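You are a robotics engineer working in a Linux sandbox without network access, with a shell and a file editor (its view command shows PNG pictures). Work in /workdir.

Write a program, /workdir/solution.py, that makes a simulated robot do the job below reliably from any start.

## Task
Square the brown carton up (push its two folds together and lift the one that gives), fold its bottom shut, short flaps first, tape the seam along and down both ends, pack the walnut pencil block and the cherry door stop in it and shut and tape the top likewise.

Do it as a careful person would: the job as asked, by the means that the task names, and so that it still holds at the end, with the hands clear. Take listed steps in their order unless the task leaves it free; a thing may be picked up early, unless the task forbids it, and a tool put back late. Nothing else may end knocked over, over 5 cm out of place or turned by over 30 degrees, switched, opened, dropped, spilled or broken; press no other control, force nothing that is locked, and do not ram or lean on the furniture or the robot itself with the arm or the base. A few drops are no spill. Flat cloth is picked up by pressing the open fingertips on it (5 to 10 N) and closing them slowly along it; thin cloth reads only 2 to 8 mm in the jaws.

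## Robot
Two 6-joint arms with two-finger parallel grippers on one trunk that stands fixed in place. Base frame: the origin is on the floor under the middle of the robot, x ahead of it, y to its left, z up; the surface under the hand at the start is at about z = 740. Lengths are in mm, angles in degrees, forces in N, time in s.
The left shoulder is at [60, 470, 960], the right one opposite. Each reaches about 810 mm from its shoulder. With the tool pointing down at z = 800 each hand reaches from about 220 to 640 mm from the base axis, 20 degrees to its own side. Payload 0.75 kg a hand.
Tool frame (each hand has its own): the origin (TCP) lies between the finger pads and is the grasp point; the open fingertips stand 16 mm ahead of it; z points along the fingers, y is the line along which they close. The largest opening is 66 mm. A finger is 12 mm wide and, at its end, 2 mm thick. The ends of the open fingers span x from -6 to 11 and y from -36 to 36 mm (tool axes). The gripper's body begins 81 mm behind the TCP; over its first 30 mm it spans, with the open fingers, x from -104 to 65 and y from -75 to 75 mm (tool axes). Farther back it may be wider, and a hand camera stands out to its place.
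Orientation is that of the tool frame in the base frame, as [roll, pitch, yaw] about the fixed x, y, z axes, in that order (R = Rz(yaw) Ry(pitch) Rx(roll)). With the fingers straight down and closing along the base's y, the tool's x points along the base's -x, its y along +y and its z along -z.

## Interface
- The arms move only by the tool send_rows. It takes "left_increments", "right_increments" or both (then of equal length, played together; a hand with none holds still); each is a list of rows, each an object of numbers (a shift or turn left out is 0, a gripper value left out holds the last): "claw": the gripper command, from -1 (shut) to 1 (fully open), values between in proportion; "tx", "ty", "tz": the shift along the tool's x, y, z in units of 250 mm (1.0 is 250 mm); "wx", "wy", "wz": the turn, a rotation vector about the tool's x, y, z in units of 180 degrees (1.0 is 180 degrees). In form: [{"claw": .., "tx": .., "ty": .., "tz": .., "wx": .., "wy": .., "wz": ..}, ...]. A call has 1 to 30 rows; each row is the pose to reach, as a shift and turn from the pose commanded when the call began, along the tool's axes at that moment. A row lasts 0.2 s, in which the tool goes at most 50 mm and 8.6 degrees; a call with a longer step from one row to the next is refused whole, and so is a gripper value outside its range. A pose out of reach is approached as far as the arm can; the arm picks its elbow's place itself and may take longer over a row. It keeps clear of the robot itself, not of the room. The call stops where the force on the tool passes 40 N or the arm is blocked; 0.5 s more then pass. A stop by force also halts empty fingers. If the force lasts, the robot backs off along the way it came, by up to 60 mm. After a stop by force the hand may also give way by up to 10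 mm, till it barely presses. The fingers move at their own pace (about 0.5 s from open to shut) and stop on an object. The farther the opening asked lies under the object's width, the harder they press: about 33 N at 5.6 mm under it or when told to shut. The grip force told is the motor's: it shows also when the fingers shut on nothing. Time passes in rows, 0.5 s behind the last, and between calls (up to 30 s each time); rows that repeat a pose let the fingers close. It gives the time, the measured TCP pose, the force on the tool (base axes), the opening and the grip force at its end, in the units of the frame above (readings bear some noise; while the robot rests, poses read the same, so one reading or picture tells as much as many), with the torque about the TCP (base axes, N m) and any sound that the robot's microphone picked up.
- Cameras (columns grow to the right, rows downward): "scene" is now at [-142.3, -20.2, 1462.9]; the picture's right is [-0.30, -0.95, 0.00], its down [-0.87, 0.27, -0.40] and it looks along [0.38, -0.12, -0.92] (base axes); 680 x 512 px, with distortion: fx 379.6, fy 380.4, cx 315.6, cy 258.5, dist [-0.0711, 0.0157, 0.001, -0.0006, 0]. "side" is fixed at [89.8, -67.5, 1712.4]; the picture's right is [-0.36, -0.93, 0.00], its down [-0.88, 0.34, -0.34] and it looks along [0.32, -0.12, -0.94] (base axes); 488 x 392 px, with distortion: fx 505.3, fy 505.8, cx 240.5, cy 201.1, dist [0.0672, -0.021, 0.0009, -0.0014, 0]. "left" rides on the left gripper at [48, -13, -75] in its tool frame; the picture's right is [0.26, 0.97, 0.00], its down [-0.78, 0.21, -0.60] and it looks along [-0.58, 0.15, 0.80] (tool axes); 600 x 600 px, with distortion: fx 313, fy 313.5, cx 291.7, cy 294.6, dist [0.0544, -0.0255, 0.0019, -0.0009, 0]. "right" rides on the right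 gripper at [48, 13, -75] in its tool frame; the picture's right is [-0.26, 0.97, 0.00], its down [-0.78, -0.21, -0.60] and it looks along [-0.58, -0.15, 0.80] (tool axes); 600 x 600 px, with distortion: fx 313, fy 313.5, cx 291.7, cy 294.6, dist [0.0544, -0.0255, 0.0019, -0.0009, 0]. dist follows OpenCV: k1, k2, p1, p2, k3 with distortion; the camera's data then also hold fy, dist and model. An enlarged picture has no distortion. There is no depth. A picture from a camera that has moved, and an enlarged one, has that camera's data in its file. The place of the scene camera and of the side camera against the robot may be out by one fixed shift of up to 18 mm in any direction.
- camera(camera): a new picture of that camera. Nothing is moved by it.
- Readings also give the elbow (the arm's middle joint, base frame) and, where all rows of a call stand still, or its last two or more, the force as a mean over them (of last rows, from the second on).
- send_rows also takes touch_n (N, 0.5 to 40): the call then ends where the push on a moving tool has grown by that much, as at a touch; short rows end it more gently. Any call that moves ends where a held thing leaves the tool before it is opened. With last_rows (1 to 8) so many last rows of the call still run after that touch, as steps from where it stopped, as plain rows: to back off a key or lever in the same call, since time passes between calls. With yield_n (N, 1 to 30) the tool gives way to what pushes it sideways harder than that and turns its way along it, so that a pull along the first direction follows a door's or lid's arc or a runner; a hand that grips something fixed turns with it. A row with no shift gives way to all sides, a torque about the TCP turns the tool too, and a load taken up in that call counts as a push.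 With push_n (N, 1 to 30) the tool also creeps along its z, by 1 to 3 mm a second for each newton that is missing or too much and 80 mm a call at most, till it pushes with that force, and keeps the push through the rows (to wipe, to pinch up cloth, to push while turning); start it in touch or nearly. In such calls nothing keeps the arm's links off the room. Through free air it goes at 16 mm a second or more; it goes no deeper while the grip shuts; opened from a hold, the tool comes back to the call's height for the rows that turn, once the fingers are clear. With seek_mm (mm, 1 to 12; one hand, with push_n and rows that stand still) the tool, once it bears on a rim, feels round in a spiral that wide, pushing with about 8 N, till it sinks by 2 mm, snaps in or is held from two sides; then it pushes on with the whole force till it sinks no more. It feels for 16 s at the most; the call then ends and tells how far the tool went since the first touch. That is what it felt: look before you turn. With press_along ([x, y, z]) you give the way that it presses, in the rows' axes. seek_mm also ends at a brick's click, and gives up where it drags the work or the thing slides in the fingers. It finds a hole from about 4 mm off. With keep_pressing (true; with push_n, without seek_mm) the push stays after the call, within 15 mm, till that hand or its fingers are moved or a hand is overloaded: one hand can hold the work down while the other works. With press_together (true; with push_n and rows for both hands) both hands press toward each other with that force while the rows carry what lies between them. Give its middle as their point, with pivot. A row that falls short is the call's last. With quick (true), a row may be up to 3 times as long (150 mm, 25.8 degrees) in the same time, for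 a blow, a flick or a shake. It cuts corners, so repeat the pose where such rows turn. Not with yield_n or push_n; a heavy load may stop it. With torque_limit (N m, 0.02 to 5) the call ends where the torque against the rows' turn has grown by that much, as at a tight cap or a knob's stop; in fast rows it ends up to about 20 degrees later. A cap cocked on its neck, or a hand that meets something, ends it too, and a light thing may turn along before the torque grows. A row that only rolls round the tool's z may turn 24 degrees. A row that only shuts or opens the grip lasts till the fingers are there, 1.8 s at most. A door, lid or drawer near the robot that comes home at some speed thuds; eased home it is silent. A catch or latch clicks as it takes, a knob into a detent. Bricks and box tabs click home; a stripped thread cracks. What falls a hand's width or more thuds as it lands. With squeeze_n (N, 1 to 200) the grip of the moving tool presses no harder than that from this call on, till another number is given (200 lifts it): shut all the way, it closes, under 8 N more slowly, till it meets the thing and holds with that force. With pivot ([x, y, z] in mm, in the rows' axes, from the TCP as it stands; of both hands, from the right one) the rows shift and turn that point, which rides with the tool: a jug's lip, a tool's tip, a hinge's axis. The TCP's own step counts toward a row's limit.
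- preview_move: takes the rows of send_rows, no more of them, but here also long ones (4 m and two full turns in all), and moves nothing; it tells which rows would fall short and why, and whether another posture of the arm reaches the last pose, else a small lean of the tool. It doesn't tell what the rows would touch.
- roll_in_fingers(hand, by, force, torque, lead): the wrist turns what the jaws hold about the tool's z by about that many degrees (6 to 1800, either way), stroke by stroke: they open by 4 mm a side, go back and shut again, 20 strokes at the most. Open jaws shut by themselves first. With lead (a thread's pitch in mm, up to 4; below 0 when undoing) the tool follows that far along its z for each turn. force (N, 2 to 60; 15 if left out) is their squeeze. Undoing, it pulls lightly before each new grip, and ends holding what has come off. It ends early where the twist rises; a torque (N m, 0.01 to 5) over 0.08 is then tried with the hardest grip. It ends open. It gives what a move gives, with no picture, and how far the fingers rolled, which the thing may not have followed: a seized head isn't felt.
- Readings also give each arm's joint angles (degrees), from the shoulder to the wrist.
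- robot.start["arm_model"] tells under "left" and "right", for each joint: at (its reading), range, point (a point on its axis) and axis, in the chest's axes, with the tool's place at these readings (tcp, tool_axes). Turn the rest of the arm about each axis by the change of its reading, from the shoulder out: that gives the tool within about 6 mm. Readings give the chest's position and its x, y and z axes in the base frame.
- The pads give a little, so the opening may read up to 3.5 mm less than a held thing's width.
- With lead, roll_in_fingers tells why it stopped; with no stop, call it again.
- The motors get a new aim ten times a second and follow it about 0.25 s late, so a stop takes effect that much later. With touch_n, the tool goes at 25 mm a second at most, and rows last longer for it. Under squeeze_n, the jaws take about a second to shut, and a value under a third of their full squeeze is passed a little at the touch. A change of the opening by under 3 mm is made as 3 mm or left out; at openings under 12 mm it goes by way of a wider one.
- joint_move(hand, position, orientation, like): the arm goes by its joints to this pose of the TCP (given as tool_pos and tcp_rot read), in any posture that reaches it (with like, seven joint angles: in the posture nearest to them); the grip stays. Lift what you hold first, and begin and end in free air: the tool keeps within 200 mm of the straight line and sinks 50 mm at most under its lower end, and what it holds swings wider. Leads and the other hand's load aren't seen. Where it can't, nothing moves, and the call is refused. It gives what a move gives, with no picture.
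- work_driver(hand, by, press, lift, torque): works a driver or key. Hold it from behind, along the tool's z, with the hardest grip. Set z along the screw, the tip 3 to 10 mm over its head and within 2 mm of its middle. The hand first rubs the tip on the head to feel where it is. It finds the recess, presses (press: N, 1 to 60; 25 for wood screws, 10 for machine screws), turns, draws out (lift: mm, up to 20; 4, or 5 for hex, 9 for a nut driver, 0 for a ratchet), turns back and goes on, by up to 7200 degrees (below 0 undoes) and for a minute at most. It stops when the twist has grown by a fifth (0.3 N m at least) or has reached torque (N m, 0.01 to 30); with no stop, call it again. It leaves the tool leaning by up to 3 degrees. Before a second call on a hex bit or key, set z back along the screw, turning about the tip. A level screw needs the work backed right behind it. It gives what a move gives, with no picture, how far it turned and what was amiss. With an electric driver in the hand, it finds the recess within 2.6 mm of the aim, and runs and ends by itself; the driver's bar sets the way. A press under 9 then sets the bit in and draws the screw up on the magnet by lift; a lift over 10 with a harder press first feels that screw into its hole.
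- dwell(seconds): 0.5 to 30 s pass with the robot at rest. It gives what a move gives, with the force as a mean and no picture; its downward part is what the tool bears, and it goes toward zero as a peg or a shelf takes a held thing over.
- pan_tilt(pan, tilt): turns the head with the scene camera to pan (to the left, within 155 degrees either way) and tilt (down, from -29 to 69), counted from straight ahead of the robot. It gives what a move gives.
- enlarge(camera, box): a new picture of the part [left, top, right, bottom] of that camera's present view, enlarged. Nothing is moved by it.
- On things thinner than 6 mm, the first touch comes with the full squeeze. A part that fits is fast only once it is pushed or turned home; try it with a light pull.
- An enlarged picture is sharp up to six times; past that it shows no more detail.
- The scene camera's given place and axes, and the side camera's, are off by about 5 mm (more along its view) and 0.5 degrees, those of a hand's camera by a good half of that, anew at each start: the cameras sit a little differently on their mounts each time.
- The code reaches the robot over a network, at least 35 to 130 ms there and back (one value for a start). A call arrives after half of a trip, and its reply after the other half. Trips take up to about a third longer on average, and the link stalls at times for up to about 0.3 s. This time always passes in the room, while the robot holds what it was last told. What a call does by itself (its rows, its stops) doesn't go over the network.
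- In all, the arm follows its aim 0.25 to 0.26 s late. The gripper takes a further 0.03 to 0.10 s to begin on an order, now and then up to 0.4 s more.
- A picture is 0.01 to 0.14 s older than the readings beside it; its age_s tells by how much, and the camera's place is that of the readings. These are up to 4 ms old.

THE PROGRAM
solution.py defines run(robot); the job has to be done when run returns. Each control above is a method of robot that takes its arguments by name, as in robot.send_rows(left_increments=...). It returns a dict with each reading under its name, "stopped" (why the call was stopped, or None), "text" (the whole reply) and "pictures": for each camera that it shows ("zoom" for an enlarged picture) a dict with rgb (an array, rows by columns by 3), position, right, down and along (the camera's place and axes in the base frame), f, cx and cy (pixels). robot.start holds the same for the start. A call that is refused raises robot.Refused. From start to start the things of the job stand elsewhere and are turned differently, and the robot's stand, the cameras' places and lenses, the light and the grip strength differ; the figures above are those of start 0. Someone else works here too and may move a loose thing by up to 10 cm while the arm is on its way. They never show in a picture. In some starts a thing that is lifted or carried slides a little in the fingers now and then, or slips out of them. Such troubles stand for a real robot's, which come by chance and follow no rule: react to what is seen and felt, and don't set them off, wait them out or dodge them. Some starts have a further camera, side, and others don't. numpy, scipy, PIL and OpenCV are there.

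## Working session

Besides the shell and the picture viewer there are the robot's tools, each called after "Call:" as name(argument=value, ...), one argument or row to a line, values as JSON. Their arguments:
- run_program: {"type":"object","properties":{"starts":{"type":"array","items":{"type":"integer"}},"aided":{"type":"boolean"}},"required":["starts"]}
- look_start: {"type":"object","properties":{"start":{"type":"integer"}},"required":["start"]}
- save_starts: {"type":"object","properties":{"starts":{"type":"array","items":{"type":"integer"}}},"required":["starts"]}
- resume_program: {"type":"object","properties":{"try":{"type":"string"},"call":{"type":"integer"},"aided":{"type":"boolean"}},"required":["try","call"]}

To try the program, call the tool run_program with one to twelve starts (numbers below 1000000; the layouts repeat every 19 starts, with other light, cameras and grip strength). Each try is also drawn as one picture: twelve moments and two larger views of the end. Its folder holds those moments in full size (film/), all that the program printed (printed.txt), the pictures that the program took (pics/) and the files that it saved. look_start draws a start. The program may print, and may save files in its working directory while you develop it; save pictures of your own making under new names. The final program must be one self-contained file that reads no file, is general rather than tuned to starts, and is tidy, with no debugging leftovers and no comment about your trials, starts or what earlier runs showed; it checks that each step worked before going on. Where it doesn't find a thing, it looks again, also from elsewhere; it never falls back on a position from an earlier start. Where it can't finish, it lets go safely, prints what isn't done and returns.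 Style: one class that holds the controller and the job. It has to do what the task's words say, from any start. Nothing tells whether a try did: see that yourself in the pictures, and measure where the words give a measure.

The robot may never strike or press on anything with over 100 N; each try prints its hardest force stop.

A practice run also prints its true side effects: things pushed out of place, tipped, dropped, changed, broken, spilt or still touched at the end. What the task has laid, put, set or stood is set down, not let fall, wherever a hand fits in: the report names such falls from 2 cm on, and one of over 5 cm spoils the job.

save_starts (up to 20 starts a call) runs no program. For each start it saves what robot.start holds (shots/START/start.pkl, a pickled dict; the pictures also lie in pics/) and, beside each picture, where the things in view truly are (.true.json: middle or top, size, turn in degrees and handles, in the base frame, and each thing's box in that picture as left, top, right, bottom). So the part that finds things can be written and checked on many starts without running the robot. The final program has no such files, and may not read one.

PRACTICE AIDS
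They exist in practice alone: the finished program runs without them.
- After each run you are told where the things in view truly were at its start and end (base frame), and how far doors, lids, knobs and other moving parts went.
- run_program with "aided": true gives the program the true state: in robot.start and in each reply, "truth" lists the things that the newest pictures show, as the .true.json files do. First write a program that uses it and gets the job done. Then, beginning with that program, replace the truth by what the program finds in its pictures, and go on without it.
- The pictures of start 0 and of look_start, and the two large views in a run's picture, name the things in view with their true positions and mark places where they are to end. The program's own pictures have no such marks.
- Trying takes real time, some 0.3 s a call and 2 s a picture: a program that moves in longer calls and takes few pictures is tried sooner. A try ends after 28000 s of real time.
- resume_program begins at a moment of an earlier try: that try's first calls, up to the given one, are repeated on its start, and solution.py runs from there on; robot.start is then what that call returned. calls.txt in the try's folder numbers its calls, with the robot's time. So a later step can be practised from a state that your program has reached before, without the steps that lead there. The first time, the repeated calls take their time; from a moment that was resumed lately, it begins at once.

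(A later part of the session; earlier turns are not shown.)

```bash
cd /workdir; cat src/p3.py src/p4.py
```

```text
# ---------------------------------------------------------------- the controller and the job

PARKED = {'left': tip_at(np.array([330., 330., 1000.]), pointing(-40, 70)),
          'right': tip_at(np.array([330., -600., 1000.]), pointing(0, 85))}
CLEARANCE = 22.
# Where to search for each thing: the middle and usual yaw, how far from it, and the turns to try
SEARCH = {'leaflet': ((700, -150, -90), (200, 300), range(-36, 37, 6)),
          'carton': ((400, -180, -90), (240, 400), range(-72, 73, 6)),
          'tape gun': ((430, -500, 0), (240, 320), range(-80, 81, 8)),
          'pencil block': ((440, 50, 0), (260, 480), range(0, 180, 12)),
          'door stop': ((440, 50, 0), (260, 480), range(0, 360, 12))}
LEAST_MATCH = {'leaflet': .4, 'carton': .5, 'tape gun': .42, 'pencil block': .55, 'door stop': .55}
# Bearing, dip and roll of the hands for the calibration; they span the postures of the job
CALIBRATION_VIEWS = {'left': [(-70, 55, 0), (-80, 58, -85), (-105, 38, 0), (-70, 55, 70),
                              (-50, 75, 0), (-95, 30, -50), (-115, 55, 20), (-85, 42, 30)],
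                     'right': [(0, 88, 0), (75, 55, 0), (90, 35, -80), (30, 50, 70),
                               (115, 55, 0), (50, 40, 0), (90, 70, -90), (65, 45, -90)]}
ITEMS = ('pencil block', 'door stop')


class CartonPacker:
    """Moves the two arms, keeps track of the things, and does the job step by step."""

    def __init__(self, robot):
        self.robot, self.reading, self.sounds = robot, robot.start, ''
        self.errors, self.errors_cov = np.zeros(len(ERROR_SIZES)), np.diag(ERROR_SIZES ** 2)
        self.things, self.overview, self.gun_home = {}, None, None
        self.opening = {hand: float(robot.start[hand + '_gripper_width']) for hand in HANDS}
        self.held = dict.fromkeys(HANDS)  # a thing's name and its pose in tool axes
        self.sent, self.goal, self.lean, self.trim, self.push = {}, {}, {}, {}, {}
        self.start_afresh()

    # ------------------------------------------------------------ readings

    def call(self, control, **arguments):
        reply = getattr(self.robot, control)(**arguments)
        if 'left_tool_pos' in reply:
            self.reading = reply
        self.sounds += ' '.join(line for line in reply.get('text', '').splitlines() if line.startswith('heard'))
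        for hand in HANDS:
            if self.held[hand]:
                name, pose = self.held[hand]
                self.things[name] = dict(self.things[name], pose=compose(self.pose(hand), pose))
        return reply

    def joints(self, hand):
        return np.delete(np.array(self.reading[hand + '_joint angles'], float), 2)

    def width(self, hand):
        return self.reading[hand + '_gripper_width']

    def arm(self, hand, joints, errors=None):
        """Where the tool and the joints truly are at these joint readings."""
        error = (self.errors if errors is None else errors)[ERRORS_OF[hand]]
        pose, points, axes = forward(hand, joints + error[:6])
        return shifted(pose, error[6:9]), points + error[6:9], axes

    def pose(self, hand):
        return self.arm(hand, self.joints(hand))[0]

    def joints_for(self, hand, pose):
        """The joint readings at which the tool truly has this pose; None if it is too far."""
        error = self.errors[ERRORS_OF[hand]]
        joints = inverse(hand, shifted(pose, -error[6:9]))
        return None if joints is None else joints - error[:6]

    def start_afresh(self):
        """Take the present poses as the commanded ones, as the robot does at the start and after a stop."""
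        for hand in HANDS:
            R = Rotation.from_euler('xyz', self.reading[hand + '_tcp_rot'], degrees=True).as_matrix()
            self.sent[hand] = np.array(self.reading[hand + '_tool_pos'], float), R
            self.goal[hand] = self.joints(hand)
            self.lean[hand], self.trim[hand], self.push[hand] = np.zeros(6), np.zeros(6), np.zeros(3)

    def aim(self, hand):
        return self.arm(hand, self.goal[hand])[0]

    def holds(self, hand):
        return self.held[hand] and self.held[hand][0]

    def tip(self, hand, pose):
        """What a hand touches things with at this pose: its fingertips, or the tape gun's roller."""
        offset = compose(self.held[hand][1], (ROLLER, np.eye(3)))[0] if self.holds(hand) == 'tape gun' else 16 * UP
        return pose[0] + pose[1] @ offset

    def overshoot(self, hand):
        return self.tip(hand, self.pose(hand)) - self.tip(hand, self.aim(hand))

    # ------------------------------------------------------------ moving

    def commands(self, hand, track, push):
        """The poses to command so that the soft, rubbing joints follow a track while the tool's push goes over
        to the given one."""
        poses, before = [], self.push[hand]
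        for k, joints in enumerate(track):
            self.lean[hand] = np.clip(self.lean[hand] + (joints - self.goal[hand]) / .15, -1, 1)
            self.goal[hand], self.push[hand] = joints, before + (push - before) * (k + 1) / len(track)
            pose, points, axes = self.arm(hand, joints)
            falling, rising = JOINT_LAG.copy()
            falling[1] *= ((points[2] + 1.5 * points[3] - 2.5 * points[0]) @ np.cross(axes[1], UP)) / 1000
            lag = falling + (rising - falling) * (self.lean[hand] + 1) / 2
            torques = np.cross(axes, self.tip(hand, pose) - points) @ self.push[hand] / 1000
            order = joints - lag + self.trim[hand] + np.degrees(torques / JOINT_STIFFNESS)
            poses.append(forward(hand, np.clip(order, JOINT_RANGE[0] - [0, 0, 6, 0, 0, 0], JOINT_RANGE[1]))[0])
        return poses

    def follow(self, tracks, push=None, opening=None):
        """Play joint tracks of one or both hands. push and opening are given by hand; both last beyond the call."""
        count, orders = max(map(len, tracks.values())), {}
        self.opening.update(opening or {})
        for hand, track in tracks.items():
            track = track + track[-1:] * (count - len(track))
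            orders[hand] = [self.sent[hand]] + self.commands(hand, track, (push or {}).get(hand, self.push[hand]))
        rows = {hand: [] for hand in tracks}
        for k in range(count):
            parts = max(self.steps(*poses[k:k + 2], 45, 8) for poses in orders.values())
            for hand, poses in orders.items():
                rows[hand] += [between(*poses[k:k + 2], (j + 1) / parts) for j in range(parts)]
        for first in range(0, len(rows[hand]), 30):
            arguments = {hand + '_increments': self.increments(hand, poses[first:first + 30]) for hand, poses in rows.items()}
            stopped = self.call('send_rows', **arguments)['stopped']
            if stopped:
                self.start_afresh()
                raise RuntimeError('a move was stopped: ' + stopped)
            self.sent.update({hand: poses[first:first + 30][-1] for hand, poses in rows.items()})

    def increments(self, hand, poses):
        rows, claw = [], 2 * self.opening[hand] / FULL_OPENING - 1
        for pose in poses:
            shift, R = compose(invert(self.sent[hand]), pose)
            values = np.r_[shift / 250, turn_of(R) / 180, np.clip(claw, -1, 1)].tolist()
            rows.append(dict(zip(('tx', 'ty', 'tz', 'wx', 'wy', 'wz', 'claw'), values)))
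        return rows

    @staticmethod
    def steps(a, b, length, angle):
        return max(1, math.ceil(norm(b[0] - a[0]) / length), math.ceil(norm(turn_of(a[1].T @ b[1])) / angle))

    def tracks(self, ways, step):
        """Joint tracks along straight lines through each hand's poses, in step with each other; None if a hand
        can't follow its way."""
        tracks = {hand: [] for hand in ways}
        for k in range(max(map(len, ways.values())) - 1):
            legs = {hand: way[k:k + 2] for hand, way in ways.items() if k + 1 < len(way)}
            count = max(self.steps(*leg, step, min(6, step / 2)) for leg in legs.values())
            for hand, leg in legs.items():
                tracks[hand] += [self.joints_for(hand, between(*leg, (j + 1) / count)) for j in range(count)]
        for track in tracks.values():
            if min(map(leeway, track)) < -1.5 or np.abs(np.diff(track, axis=0)).max(initial=0) > 60:
                return None
        return tracks

    def move(self, step=12, push=None, opening=None, **ways):
        """Move hands in straight lines to a pose, or through a list of poses; step is the way of a row."""
        ways = {hand: [self.aim(hand)] + (way if isinstance(way, list) else [way]) for hand, way in ways.items()}
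        tracks = self.tracks(ways, step)
        if not tracks:
            raise RuntimeError('a move is out of reach')
        self.follow(tracks, push, opening)

    def nudge(self, step=12, push=None, **offsets):
        self.move(step, push, **{hand: shifted(self.aim(hand), offset) for hand, offset in offsets.items()})

    def bear(self, **pushes):
        """Change the force with which hands press, where they are."""
        self.follow({hand: [self.goal[hand]] * 3 for hand in pushes}, push=pushes)

    def grip(self, **openings):
        self.follow({hand: [self.goal[hand]] * 3 for hand in openings}, opening=openings)

    def press(self, **pushes):
        """Press on what the hands are at, and move their aims to where it truly is; tells by how much, by hand."""
        self.bear(**pushes)
        moved = dict.fromkeys(pushes, np.zeros(3))
        for _ in range(4):
            offsets = {hand: unit(push) * (unit(push) @ self.overshoot(hand)) for hand, push in pushes.items()}
            if max(map(norm, offsets.values())) < 2:
                return moved
            self.nudge(4, **offsets)
            moved = {hand: moved[hand] + offsets[hand] for hand in pushes}
        raise RuntimeError('a hand found nothing to press on')

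    def relax(self, step=12, opening=None, **ways):
        """Stop pressing, and then move away."""
        self.follow({hand: [self.goal[hand]] * 2 for hand in ways}, push=dict.fromkeys(ways, np.zeros(3)), opening=opening)
        self.move(step, **ways)

    def grasp(self, hand, least, most):
        self.grip(**{hand: 0.})
        if not least < self.width(hand) < most:
            raise RuntimeError('the %s hand missed its hold' % hand)

    def settle(self, *hands):
        """In free air: take out what the joints still fall short of their goal."""
        for _ in range(3):
            off = [hand for hand in hands if self.steps(self.pose(hand), self.aim(hand), 1.5, .7) > 1]
            if not off:
                return
            for hand in off:
                short = self.goal[hand] - self.joints(hand)
                lean = np.where(np.abs(short) > .12, np.sign(short), self.lean[hand])
                self.trim[hand] = np.clip(self.trim[hand] + short * np.where(lean == self.lean[hand], 1, .3), -4, 4)
                self.lean[hand] = lean
            self.follow({hand: [self.goal[hand]] for hand in off})

    # ------------------------------------------------------------ keeping clear

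    def arm_boxes(self, hand):
        pose, points, axes = self.arm(hand, self.joints(hand))
        return placed(pose, hand_boxes(hand, self.width(hand))) + limb_boxes(points, axes)

    def thing_boxes(self, *spared):
        """The room that the things take. Spare things by name, and the carton's bodies by number."""
        return [box for name, thing in self.things.items() if name not in spared
                for k, box in enumerate(boxes_of(thing)) if name != 'carton' or k not in spared]

    def obstacles(self, hand, spared=()):
        """What a hand must keep clear of. Until the things are found, that is all the room they might take."""
        spared += (self.holds(hand),)
        boxes = [BASE_PLATE] + self.thing_boxes(*spared)
        boxes += [] if 'table' in spared else [TABLE_TOP]
        boxes += [] if 'arm' in spared else self.arm_boxes(HANDS[hand == 'left'])
        if 'leaflet' not in self.things:
            boxes += [block((150, 900), (-900, 900), (TABLE, 840)), block((660, 900), (-550, 250), (TABLE, 1010))]
        return boxes

    def clearances(self, hand, track, boxes, opening=None):
        """How near the hand, what it holds and the forearm come to the boxes at each point of a track."""
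        points = hand_skin(hand, round(self.opening[hand] if opening is None else opening))
        if self.held[hand]:
            name, pose = self.held[hand]
            points = np.vstack([points, skin(boxes_of(dict(self.things[name], pose=pose)))])
        arms = [self.arm(hand, joints) for joints in track]
        forearms = [np.linspace(arm[1][2], arm[1][3], 12) for arm in arms]
        return np.minimum(distance([points @ R.T + p for (p, R), _, _ in arms], boxes), distance(forearms, boxes, 100.) - 36)

    def ease(self, hand, way, spared=(), opening=None):
        """How well a hand can play a list of poses: 1 with room to spare in joints and space, 0 or less if not at all."""
        tracks = self.tracks({hand: way[:1] + way}, 35)
        if not tracks:
            return -1.
        track = np.array(tracks[hand])
        room = self.clearances(hand, track, self.obstacles(hand, spared), opening).min()
        return min(1., min(map(leeway, track)) / 10, (track[:, 4].min() - 6) / 14, (room - 2) / 16)

    def choose(self, hand, ways, spared=(), opening=None):
        """The first of the ways that a hand plays with ease, else the easiest; None if it can play none."""
        best, chosen = 0., None
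        for way in ways:
            ease = self.ease(hand, way, spared, opening)
            if ease > best + .05 * bool(chosen):
                best, chosen = ease, way
            if best > .94:
                break
        return chosen

    def detours(self, hand, start, end):
        """Lists of joint readings to go by: none at first, then ever bolder ones, back from and above both ends."""
        yield []
        rng = np.random.default_rng(0)
        for boldness in np.linspace(.3, 1.5, 400):
            vias = []
            for joints in (start, end):
                pose = self.arm(hand, joints)[0]
                offset = rng.uniform(0, 180) * UP - rng.uniform(0, 120) * pose[1][:, 2] + rng.normal(0, 50, 3) * LEVEL
                via = self.joints_for(hand, shifted(pose, boldness * offset))
                if leeway(via) > 0 and rng.random() < .8:
                    vias.append(via)
            yield vias

    def travel(self, hand, pose, opening=None, exact=True):
        """Go to a pose through free air, around whatever is in the way."""
        start, end = self.goal[hand], self.joints_for(hand, pose)
        if leeway(end) < 0:
            raise RuntimeError('the %s hand cannot reach' % hand)
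        boxes, opening = self.obstacles(hand), self.opening[hand] if opening is None else opening
        for vias in self.detours(hand, start, end):
            track = [start]
            for a, b in zip([start] + vias, vias + [end]):
                track += list(np.linspace(a, b, 2 + int(norm((b - a) * [10, 10, 8, 6, 6, 5]) / 28))[1:])
            gone = np.r_[0, np.cumsum(norm(np.diff([self.arm(hand, joints)[0][0] for joints in track], axis=0)))]
            room = self.clearances(hand, track, boxes, max(opening, self.opening[hand]))
            needed = np.minimum(room[0] + .15 * gone, room[-1] + .15 * (gone[-1] - gone)) - 3
            if (room >= np.minimum(needed, CLEARANCE)).all():
                break
        else:
            raise RuntimeError('the %s hand finds no free way' % hand)
        self.trim[hand], self.push[hand] = np.zeros(6), np.zeros(3)
        self.follow({hand: track[1:-1] + [(track[-2] + 2 * end) / 3, end]}, opening={hand: opening})
        if exact:
            self.settle(hand)

    def park(self, *hands):
        for hand in hands or HANDS:
            if norm(self.aim(hand)[0] - PARKED[hand][0]) > 40:
                self.travel(hand, PARKED[hand], exact=False)

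    # ------------------------------------------------------------ looking

    def view(self, camera, thing=None):
        """Take a picture. The scene camera's is enlarged around the thing, if one is given."""
        if camera == 'scene' and thing:
            pixels = project(self.overview['lens'], self.camera_pose(self.overview), np.vstack(corners_of(thing)))
            size = np.array(self.overview['log'].shape[1::-1])
            half = size * np.clip(((np.ptp(pixels, axis=0) + 50) / size).max(), 1 / 5, 1) / 2
            centre = np.clip((pixels.min(0) + pixels.max(0)) / 2, half, size - half)
            box = np.rint(np.r_[centre - half, centre + half]).astype(int).tolist()
            picture = self.call('enlarge', camera=camera, box=box)['pictures']['zoom']
        else:
            picture = self.call('camera', camera=camera)['pictures'][camera]
        U, _, V = np.linalg.svd(np.column_stack([picture['right'], picture['down'], picture['along']]))
        lens = (picture['f'], picture.get('fy', picture['f']), picture['cx'], picture['cy'], *picture.get('dist', [0] * 4)[:4])
        view = dict(camera=camera, log=log_colours(picture['rgb']), lens=lens, pose=(np.array(picture['position']), U @ V))
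        view['screens'] = [BASE_PLATE] + self.thing_boxes(*[thing['name']] if thing else SEARCH)
        for hand in HANDS:
            view['screens'] += self.arm_boxes(hand)[:6 if hand == camera else None]
        if camera in HANDS:
            view['joints'] = self.joints(camera)
            view['pose'] = compose(invert(forward(camera, view['joints'])[0]), view['pose'])
        elif not thing:
            self.overview = view
        return view

    def camera_pose(self, view, errors=None):
        errors = self.errors if errors is None else errors
        error = errors[ERRORS_OF[view['camera']]][-6:]
        pose = view['pose'][0] + error[:3], spin(error[3:]) @ view['pose'][1]
        return pose if view['camera'] == 'scene' else compose(self.arm(view['camera'], view['joints'], errors)[0], pose)

    def fitted(self, views, thing, spread):
        """The thing as it best fits the pictures, and how well. spread tells how it may differ from the guess."""
        views = [dict(view, seen_from=self.camera_pose(view)) for view in views]
        spread = np.diag(spread) if np.ndim(spread) == 1 else spread
        result = fit(views, lambda x, view: (varied(thing, x), view['seen_from']), np.zeros(len(spread)), spread)
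        return varied(thing, result['x']), result['match']

    @staticmethod
    def slack(thing, shift=7., turn=3., lift=1., tilt=.3, folds=.3, flaps=.5):
        """A spread for a fit. flaps counts for the carton's upper flaps, if it stands."""
        spread = [shift, shift, lift, tilt, tilt, turn]
        if thing['name'] == 'carton':
            top_up = thing['pose'][1][2, 1]
            spread += [folds] + [flaps if top_up < .7 else .5] * 4 + [flaps if top_up > -.7 else .5] * 4
        return np.array(spread)

    def see(self, name, cameras=('scene',), resting=True, **slack):
        """Look at a thing where it is expected, and note how it is; tells whether it was there."""
        guess = grounded(self.things[name]) if resting else self.things[name]
        thing, match = self.fitted([self.view(camera, guess) for camera in cameras], guess, self.slack(guess, **slack))
        if match >= LEAST_MATCH[name]:
            self.things[name] = thing
        return match >= LEAST_MATCH[name]

    def search(self, guesses, reach, turns, view, **slack):
        """Search a picture for a thing around guesses of it; tells whether it was found."""
        name, slack = guesses[0]['name'], dict(slack, shift=9., turn=5., lift=2.)
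        view = dict(view, screens=view['screens'] + self.thing_boxes(name))
        tried = [self.fitted([view], place, self.slack(place, **slack)) for guess in guesses
                 for place in likely_places(view, self.camera_pose(view), guess, reach, turns)]
        thing, match = max(tried, key=lambda found: found[1])
        if match >= LEAST_MATCH[name]:
            self.things[name] = thing
        return match >= LEAST_MATCH[name]

    def find(self, name, **slack):
        """Find a thing that rests on the table: where it was, near there, anywhere, and with the arms out of the way."""
        for attempt in range(3):
            if name in self.things and self.see(name, **slack):
                return self.things[name]
            view = self.view('scene')
            if name in self.things:
                found = self.search([grounded(self.things[name])], (150, 150), range(-48, 49, 8), view, **slack)
            if (name not in self.things or not found) and (name != 'carton' or name not in self.things):
                place, reach, turns = SEARCH[name]
                self.search([lying(name, *place)], reach, turns, view, **slack)
            if name in self.things and self.see(name, **slack):
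                return self.things[name]
            self.stand_aside(attempt)
        raise RuntimeError('the %s is not to be seen' % name)

    def stand_aside(self, attempt):
        """Take the free hands out of the head's view, to another place each time."""
        for hand in HANDS:
            if not self.held[hand] and not self.push[hand].any():
                self.travel(hand, shifted(PARKED[hand], attempt * (np.sign(SHOULDER[hand][1]) * 110 * LEFT + 40 * UP)), exact=False)

    def still_there(self, name, tolerance=5., **slack):
        """Look again just before touching a thing; fail if it was moved meanwhile."""
        before = self.things[name]
        if not self.see(name, **slack) or self.steps(before['pose'], self.things[name]['pose'], tolerance, tolerance) > 1:
            raise RuntimeError('the %s is no longer where it was' % name)

    def calibrate(self, count):
        """Find the errors of the arms' readings and of the cameras from views of the flat carton."""
        carton, size = self.find('carton'), len(self.errors)
        views = [self.view('scene', carton)]
        for hand in HANDS:
            for bearing, dip, roll in CALIBRATION_VIEWS[hand][:count]:
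                R, side = pointing(bearing, dip, roll), np.sign(SHOULDER[hand][1])
                way = self.choose(hand, ([tip_at(middle_of(carton) + side * aside * LEFT - far * R[:, 2], R)]
                                         for aside in (40, 110, 180) for far in (150, 200, 260, 330)
                                         if far * sin(dip) > 105), opening=FULL_OPENING)
                if way:
                    self.travel(hand, way[0], FULL_OPENING, exact=False)
                    views.append(self.view(hand, carton))
            self.park(hand)
            self.still_there('carton', 2.5)

        def model(x, view):
            camera, wobble = self.camera_pose(view, x[:size]), x[size + 15:]
            return varied(carton, x[size:size + 15]), (camera[0] + wobble[:3], spin(wobble[3:]) @ camera[1])

        start = np.r_[self.errors, np.zeros(21)]
        prior = block_diag(np.linalg.cholesky(self.errors_cov), np.diag(self.slack(carton, 25., 2., 0., 0., .2, 0.)), np.zeros((6, 6)))
        x, cov, good = start, prior @ prior.T, []
        for view in views:
            sizes, modes = np.linalg.eigh(cov[:-6, :-6])
            spread = block_diag(modes * np.sqrt(np.where(sizes > 1e-6, sizes, 0)), np.diag([1.] * 3 + [.2] * 3))
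            result = fit([view], model, np.r_[x[:-6], np.zeros(6)], spread, 3)
            if result['match'] > LEAST_MATCH['carton']:
                x, cov = result['x'], result['cov']
                good.append(view)
        if min(sum(view['camera'] == hand for view in good) for hand in HANDS) < count // 2 - 1:
            raise RuntimeError('too few good views of the carton')
        self.errors, self.errors_cov = x[:size], cov[:size, :size]
        self.things['carton'] = varied(carton, x[size:size + 15])
```

```bash
cd /workdir; cat src/p5.py src/p9.py
```

```text
    # ------------------------------------------------------------ squaring the carton

    def survey(self):
        self.call('pan_tilt', pan=-12, tilt=52)
        self.park()
        self.view('scene')
        for name in SEARCH:
            self.find(name)

    def expect(self, angles):
        self.things['carton'] = bent(self.things['carton'], angles)

    def fold_way(self, hand, carton):
        """A hand's poses above, beside and at its fold of the flat carton, with its tips on the table."""
        along, floor = carton['pose'][1][:, 0], carton['pose'][0] * LEVEL + TABLE * UP
        if hand == 'left':
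            out = -along
            poses = [tip_at(floor - (LONG + 3) * along, pointing(heading(along) + skew, 52, roll))
                     for skew in (10, -10, 28, -28, 42) for roll in (-90, 90)]
        else:
            out = along
            poses = [tip_at(floor + (LONG + 2 * SHORT + 3 + 17 * sin(dip) * .65) * along, pointing(heading(along) + 160, dip), 11)
                     for dip in (56, 66)]
        return self.choose(hand, ([shifted(pose, 12 * out + 35 * UP), shifted(pose, 12 * out), pose] for pose in poses),
                           ('carton', 'table', 'arm'), 0)

    def squaring_place(self):
        """The pose of the flat carton that leaves the most room for the hands, and for leaning it over."""
        best, chosen = 0., None
        for x, y in sorted(itertools.product((370, 395, 420), range(-235, 0, 15)), key=lambda at: math.dist(at, (395, -100))):
            flat = lying('carton', x, y, -90)
            merit = distance([skin(boxes_of(bent(flat, {0: shear}))) for shear in (FLAT, 145)], self.thing_boxes('carton')).min() / 25
            for hand in HANDS:
                way = merit > best + .1 and self.fold_way(hand, flat)
                merit = min(merit, self.ease(hand, way, ('carton', 'table', 'arm'), 0)) if way else 0.
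            if merit > best + .1:
                best, chosen = merit, flat['pose']
        if not chosen:
            raise RuntimeError('there is no room to square the carton')
        return chosen

    def sliding_route(self, carton, goal):
        """The poses by which the flat carton slides to a goal, well clear of the other things."""
        middle, others = middle_of(carton), self.thing_boxes('carton')
        turn, shift = turn_of(goal[1] @ carton['pose'][1].T), middle_of(dict(carton, pose=goal)) - middle
        cloud = (skin(boxes_of(carton), 25) - carton['pose'][0]) @ carton['pose'][1]
        routes = [[shifted(swung(carton['pose'], middle, turned * turn), shift * [ahead, aside, 0])
                   for ahead, aside, turned in np.vstack([np.linspace((0, 0, 0), via, 5), np.linspace(via, (1, 1, 1), 5)[1:]])]
                  for via in itertools.product((.5, 0, 1), repeat=3)]
        return max(routes, key=lambda route: np.round(np.log(np.maximum(
            distance([cloud @ R.T + p for p, R in route], others, 30.), 1)).sum()))

    def drag(self, goal):
        """Slide the flat carton under the shut fingertips; with the right hand alone if the left can't reach it."""
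        carton = self.things['carton']

        def way(hand, route, along):
            tips = [(p + along * R[:, 0]) * LEVEL + (TABLE + 3 * CARD) * UP for p, R in route]
            tips = [tips[0] + 45 * UP] + tips + [tips[-1] + 45 * UP]
            return self.choose(hand, ([tip_at(tip, pointing(-np.sign(SHOULDER[hand][1]) * bearing, dip), 11) for tip in tips]
                                      for dip in (62, 50, 40) for bearing in (70, 50, 90)), ('carton', 'table', 'arm'), 0)

        route = self.sliding_route(carton, goal)
        ways = {'left': way('left', route, -60), 'right': way('right', route, 155)}
        if not all(ways.values()):
            shift = middle_of(dict(carton, pose=goal)) - middle_of(carton)
            ways = {'right': way('right', self.sliding_route(carton, shifted(carton['pose'], shift)), SHORT)}
        if not all(ways.values()):
            raise RuntimeError('the carton is out of reach')
        for hand in ways:
            self.travel(hand, ways[hand][0], 0)
        self.still_there('carton', 8)
        self.move(10, **{hand: ways[hand][1] for hand in ways})
        felt = self.press(**dict.fromkeys(ways, -11 * UP))
        self.move(12, **{hand: [shifted(pose, felt[hand]) for pose in ways[hand][2:-1]] for hand in ways})
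        self.things['carton'] = dict(carton, pose=(goal if len(ways) > 1 else shifted(carton['pose'], shift)))
        self.relax(**{hand: ways[hand][-1] for hand in ways})
        self.park()

    def bring_near(self):
        """Bring the flat carton to where both hands reach its folds."""
        for name in SEARCH:
            self.find(name)
        goal = self.squaring_place()
        for _ in range(4):
            if self.steps(self.find('carton', shift=12., turn=6.)['pose'], goal, 15, 5) == 1:
                return
            self.drag(goal)
        raise RuntimeError('the carton does not slide into place')

    def pop_open(self):
        """Push the flat carton's folds together and lift the one that gives."""
        if self.find('carton', folds=12.)['bends'][0] > 12:
            return
        along, ways = self.things['carton']['pose'][1][:, 0], {hand: self.fold_way(hand, self.things['carton']) for hand in HANDS}
        if not all(ways.values()):
            raise RuntimeError('the folds are out of reach')
        for hand in HANDS:
            self.travel(hand, ways[hand][0], 0)
        self.still_there('carton', 4)
        self.move(8, **{hand: ways[hand][1] for hand in HANDS})
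        self.press(left=-7 * UP, right=-7 * UP)
        floor = {hand: self.tip(hand, self.pose(hand))[2] for hand in HANDS}

        def skimming(hand, height, share):
            place, R = between(*ways[hand][1:], share)
            return place * LEVEL + (self.aim(hand)[0][2] + .8 * (floor[hand] + height - self.tip(hand, self.pose(hand))[2])) * UP, R

        for heights in ((1.5, 1.5), (1.5, 3.5), (3.5, .5)):
            self.relax(4, **{hand: shifted(self.aim(hand), 4 * UP) for hand in HANDS})
            for share in (0, .2, .4, 1):
                self.move(4, **{hand: skimming(hand, height, share) for hand, height in zip(HANDS, heights)})
            start = self.aim('right')
            for force, lift in ((12, 0), (18, 9), (24, 17), (26, 26)):
                push = force * unit(360 * along + lift * UP)
                self.move(3, {'left': push, 'right': -push}, left=self.aim('left'), right=shifted(start, lift * UP))
            self.expect({0: 10})
            if self.see('carton', folds=8.) and self.things['carton']['bends'][0] > 6:
                break
            self.expect({0: FLAT})
            self.move(3, {'left': 8 * along, 'right': -8 * along}, left=self.aim('left'), right=start)
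        else:
            raise RuntimeError('no fold of the carton gives')

        def lifted(shear):
            return shifted(start, 2 * SHORT * ((cos(shear) - 1) * along + sin(shear) * UP) - 3 * UP)

        for shear, force in ((25, 15), (38, 9), (52, 5), (66, 2)):
            self.move(8, {'left': force * along, 'right': -force * along}, left=self.aim('left'), right=lifted(shear))
        self.bear(left=0 * along)
        self.relax(8, right=[lifted(shear) for shear in (55, 45, 35, 25)] + [shifted(lifted(22), 25 * along + up * UP) for up in (0, 70)])
        self.expect({0: 28})

    def lean_over(self, peak):
        """Take the lying carton's upper right fold between the right hand's open fingers, and lean its walls to an angle."""
        carton = self.things['carton']
        (origin, R), shear = carton['pose'], carton['bends'][0]
        along, braced = R[:, 0], shear < 70

        def at(angle, above=0., back=0., axes=None):
            axes = way[0][1] if axes is None else axes
            inset = 17 + min(9, (13.6 * cos(angle) - CARD) / sin(angle)) - back
            tip = origin + (LONG + 2 * SHORT * cos(angle) - inset) * along + (2 * SHORT * sin(angle) + CARD + above) * UP
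            return tip_at(tip, axes, sideways=12 * np.sign(axes[2, 1]))

        way = self.choose('right', ([at(shear, 45, 50, axes)] + [at(angle, 0, 0, axes) for angle in np.linspace(shear, peak, 5)]
                                    for skew in (170, 155, 185) for roll in (-90, 90)
                                    for axes in [pointing(heading(along) + skew, 45, roll)]), ('carton', 'arm'), 24)
        brace = braced and self.fold_way('left', carton)
        if not way or brace is None:
            raise RuntimeError('the walls are out of reach')
        if braced and self.steps(self.aim('left'), brace[2], 12, 60) > 1:
            self.travel('left', brace[0], 0)
            self.move(6, left=[shifted(pose, 3 * UP) for pose in brace[1:]])
        self.travel('right', way[0], 24)
        self.still_there('carton')
        self.move(10, right=at(shear, 6, 40))
        self.settle('right')
        self.move(6, right=[at(shear, 6, 12), at(shear)])
        for angle, force in ((shear + 10, 10), (55, 7), (72, 6), (88, 5)) if braced else ():
            push = force * unit(2 * (LONG + SHORT * cos(angle)) * along + 2 * SHORT * sin(angle) * UP)
            self.move(6, {'left': push * LEVEL, 'right': -push}, left=self.aim('left'), right=at(max(angle, shear + 10)))
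        self.bear(right=-3 * along - 11 * UP)
        self.expect({0: 90})
        if braced:
            self.relax(20, left=[shifted(self.aim('left'), up * UP - out * along) for out, up in ((12, 10), (50, 110))])
            self.park('left')
        self.move(8, {'right': -6 * UP}, right=[at(angle) for angle in np.linspace(90, peak, 7)[1:]])
        self.move(8, {'right': 0 * UP}, right=[at(angle, up, up) for angle, up in zip(np.linspace(peak, 90, 5), (0, 4, 8, 12, 20))])
        self.move(15, right=at(90, 60, 60))

    def square(self):
        """Bend the opened carton's folds until it stays square."""
        peak = 134.
        for _ in range(6):
            shear = self.find('carton', folds=12., shift=12.)['bends'][0]
            if abs(shear - 90) < 2.5:
                return self.park()
            peak = np.clip(peak + (90 - shear) * (shear > 70), 115, 155)
            self.lean_over(peak if shear < 90 else 150 - shear)
        raise RuntimeError('the carton does not stay square')

    # ------------------------------------------------------------ turning the carton

    def free_spot(self, wanted, radius, *spared):
        """The place on the table nearest to the wanted one that has so much room around it."""
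        shifts = np.array([(x, y, 0) for x in range(-40, 41, 10) for y in range(-100, 101, 10)])
        room = distance((wanted + shifts)[:, None] + np.outer([TABLE + 15, TABLE + 35], UP), self.thing_boxes(*spared), radius)
        return wanted + shifts[np.argmin(norm(shifts * [1.5, 1, 0]) - 6 * room)]

    def standing_place(self):
        return self.free_spot(np.array([395., -150., 0.]), 160., 'carton')

    def stand_up(self):
        """Pinch the lying carton's upper near flap, lift it till it hangs, and set it down with that mouth up."""
        carton = self.find('carton', folds=2.)
        if abs(carton['pose'][1][2, 1]) > .7:
            return
        ahead = unit(carton['pose'][1][:, 1] * np.sign(carton['pose'][1][0, 1]) * LEVEL)
        left, corners = np.cross(UP, ahead), np.vstack(corners_of(carton))
        grip = max((pose[0] for pose in part_poses(carton)[4:]), key=lambda hinge: hinge @ (UP - ahead)) - 42 * ahead
        depth, axes = ((corners - grip) @ ahead).max(), frame(cos(22) * ahead + sin(22) * left, -left)
        upright = spin(-heading(ahead) * UP) @ spin(90 * left)
        end = (self.standing_place() + upright @ (grip - middle_of(carton))) * LEVEL + (TABLE + depth) * UP

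        def at(tilt, share, height):
            return tip_at((grip + share * (end - grip)) * LEVEL + height * UP, spin(-share * heading(ahead) * UP) @ spin(tilt * left) @ axes)

        start = at(22, 0, grip[2] - 6)
        self.travel('right', shifted(start, 6 * UP - 65 * ahead), FULL_OPENING)
        self.still_there('carton')
        self.move(12, right=start)
        self.move(4, opening={'right': 0.}, right=at(22, 0, grip[2] + 10))
        self.grasp('right', .8, 8)
        self.move(14, right=[at(tilt, share, TABLE + 14 + depth * sin(tilt) + 156 * cos(tilt))
                             for tilt, share in ((22, 0), (35, .25), (50, .5), (70, .8), (90, 1))])
        self.move(5, right=at(90, 1, end[2] - 2))
        self.things['carton'] = dict(carton, pose=(end + upright @ (carton['pose'][0] - grip), upright @ carton['pose'][1]))
        self.grip(right=40.)
        self.nudge(15, right=-75 * self.aim('right')[1][:, 2])
        self.park()
        if not self.see('carton', shift=15., turn=6., folds=4., flaps=6.):
            self.things['carton'] = carton
            raise RuntimeError('the carton does not stand')

    def swivel(self, bearing, place):
        """Turn and shift the shut carton on the table, stroke by stroke, between the two hands' shut fingertips."""
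        for _ in range(7):
            carton = self.find('carton', shift=12., turn=8.)
            middle, now = middle_of(carton), heading(carton['pose'][1][:, 0])
            left_over, shift = wrap(bearing - now - 60) + 60, (place - middle) * LEVEL
            if abs(left_over) < 6 and norm(shift) < 20:
                return self.park()
            strokes = [(start, np.clip(start + 1.15 * left_over, least, most), (LONG, SHORT)[k % 2] + CARD)
                       for least, most in ((45, 152), (55, 142)) for k in range(4) for start in [(now + 90 * k) % 360] if 35 < start < 160]
            for start, end, half in sorted(strokes, key=lambda s: .05 * abs(s[0] - 100) - (s[1] - s[0]) * np.sign(left_over)):
                def at(hand, share, gap, height=8.):
                    angle, side = start + share * (end - start), np.sign(SHOULDER[hand][1])
                    axes = pointing(-72 + .45 * (angle - 108), 49) if hand == 'left' else pointing(50 + .55 * (angle - 50), 42)
                    return tip_at(middle + share * shift + side * (half + gap) * toward(angle) + height * UP, axes, -6)

                shares = np.linspace(0, 1, 9)
                ways = {hand: self.choose(hand, [[at(hand, 0, 24, 70), at(hand, 0, 20)] + [at(hand, share, 0) for share in shares]
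                                                 + [at(hand, 1, 20), at(hand, 1, 30, 80)]], ('carton', 'arm'), 0) for hand in HANDS}
                if all(ways.values()):
                    break
            else:
                raise RuntimeError('the carton cannot be turned here')
            for hand in HANDS:
                self.travel(hand, ways[hand][0], 0)
            self.still_there('carton', 8)
            self.move(12, **{hand: ways[hand][1:3] for hand in HANDS})
            self.bear(left=-7 * toward(start), right=7 * toward(start))
            for first, push in ((3, 7 * toward((start + end) / 2)), (7, 7 * toward(end))):
                self.move(8, {'left': -push, 'right': push}, **{hand: ways[hand][first:first + 4] for hand in HANDS})
            self.things['carton'] = dict(carton, pose=shifted(swung(carton['pose'], middle, .87 * (end - start) * UP), shift))
            self.relax(15, **{hand: ways[hand][-2:] for hand in HANDS})
        raise RuntimeError('the carton does not turn')

    def roll_over(self):
        """Lift the carton between the open hands, and lay it on its side with its shut bottom away from the robot."""
        carton = self.find('carton', shift=12., turn=6.)
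        if carton['pose'][1][2, 1] > -.7:
            return
        middle, flaps = middle_of(carton), mouth(carton)
        left, slant = flaps['left']['out'], unit(flaps['far']['out'] - UP)
        end = self.standing_place() + (TABLE + SHORT + CARD) * UP
        top = (middle + end) / 2 * LEVEL + (TABLE + 165) * UP
        stages = [(middle + share * (top - middle), tilt) for share, tilt in ((0, 0), (.25, 0), (.5, 6), (.75, 18), (1, 35), (1, 55))]
        stages += [(top + share * (end - top), tilt) for share, tilt in ((.2, 70), (.45, 82), (.6, 90), (1, 90))]

        def at(hand, skew, place, tilt, gap=0.):
            out = np.sign(SHOULDER[hand][1]) * left
            return tip_at(place + (LONG + CARD + gap) * out, spin(tilt * left) @ frame(sin(skew) * slant - cos(skew) * out, slant), -6)

        ways = {hand: self.choose(hand, ([at(hand, skew, middle + 50 * UP, 0, 35), at(hand, skew, middle, 0, 20)]
                                         + [at(hand, skew, *stage) for stage in stages]
                                         + [at(hand, skew, end, 90, 22), at(hand, skew, end + 70 * UP, 90, 40)]
                                         for skew in (34, 42, 26)), ('carton', 'arm'), FULL_OPENING) for hand in HANDS}
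        if not all(ways.values()):
            raise RuntimeError('the carton cannot be rolled over here')
        for hand in HANDS:
            self.travel(hand, ways[hand][0], FULL_OPENING)
        self.still_there('carton')
        self.move(10, **{hand: ways[hand][1:3] for hand in HANDS})
        self.bear(left=-10 * left, right=10 * left)
        self.move(10, **{hand: ways[hand][3:-2] for hand in HANDS})
        self.things['carton'] = dict(carton, pose=shifted(swung(carton['pose'], middle, 90 * left), end - middle))
        self.relax(10, **{hand: ways[hand][-2:] for hand in HANDS})
        self.park()
        if not self.see('carton', shift=15., turn=6.):
            self.things['carton'] = carton
            raise RuntimeError('the carton does not lie on its side')

    # ------------------------------------------------------------ the job

    def back_off(self):
        pass

    def plan(self):
        seal = [('fold the short flaps', self.crease_short_flaps, self.fold_short_flaps),
                ('shut and tape', self.fold_long_flaps, self.take_gun, self.tape_half, self.put_gun_back),
                ('turn', self.turn_end_for_end),
                ('tape', self.hold_shut, self.take_gun, self.tape_half, self.put_gun_back)]
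        return [('find the things', self.survey),
                ('calibrate', functools.partial(self.calibrate, 4)),
                ('bring the carton near', self.bring_near),
                ('calibrate', functools.partial(self.calibrate, 8)),
                ('square the carton', self.pop_open, self.square),
                ('stand it up', self.stand_up)] + seal + [('turn over', self.roll_over, self.stand_up)] + seal
```

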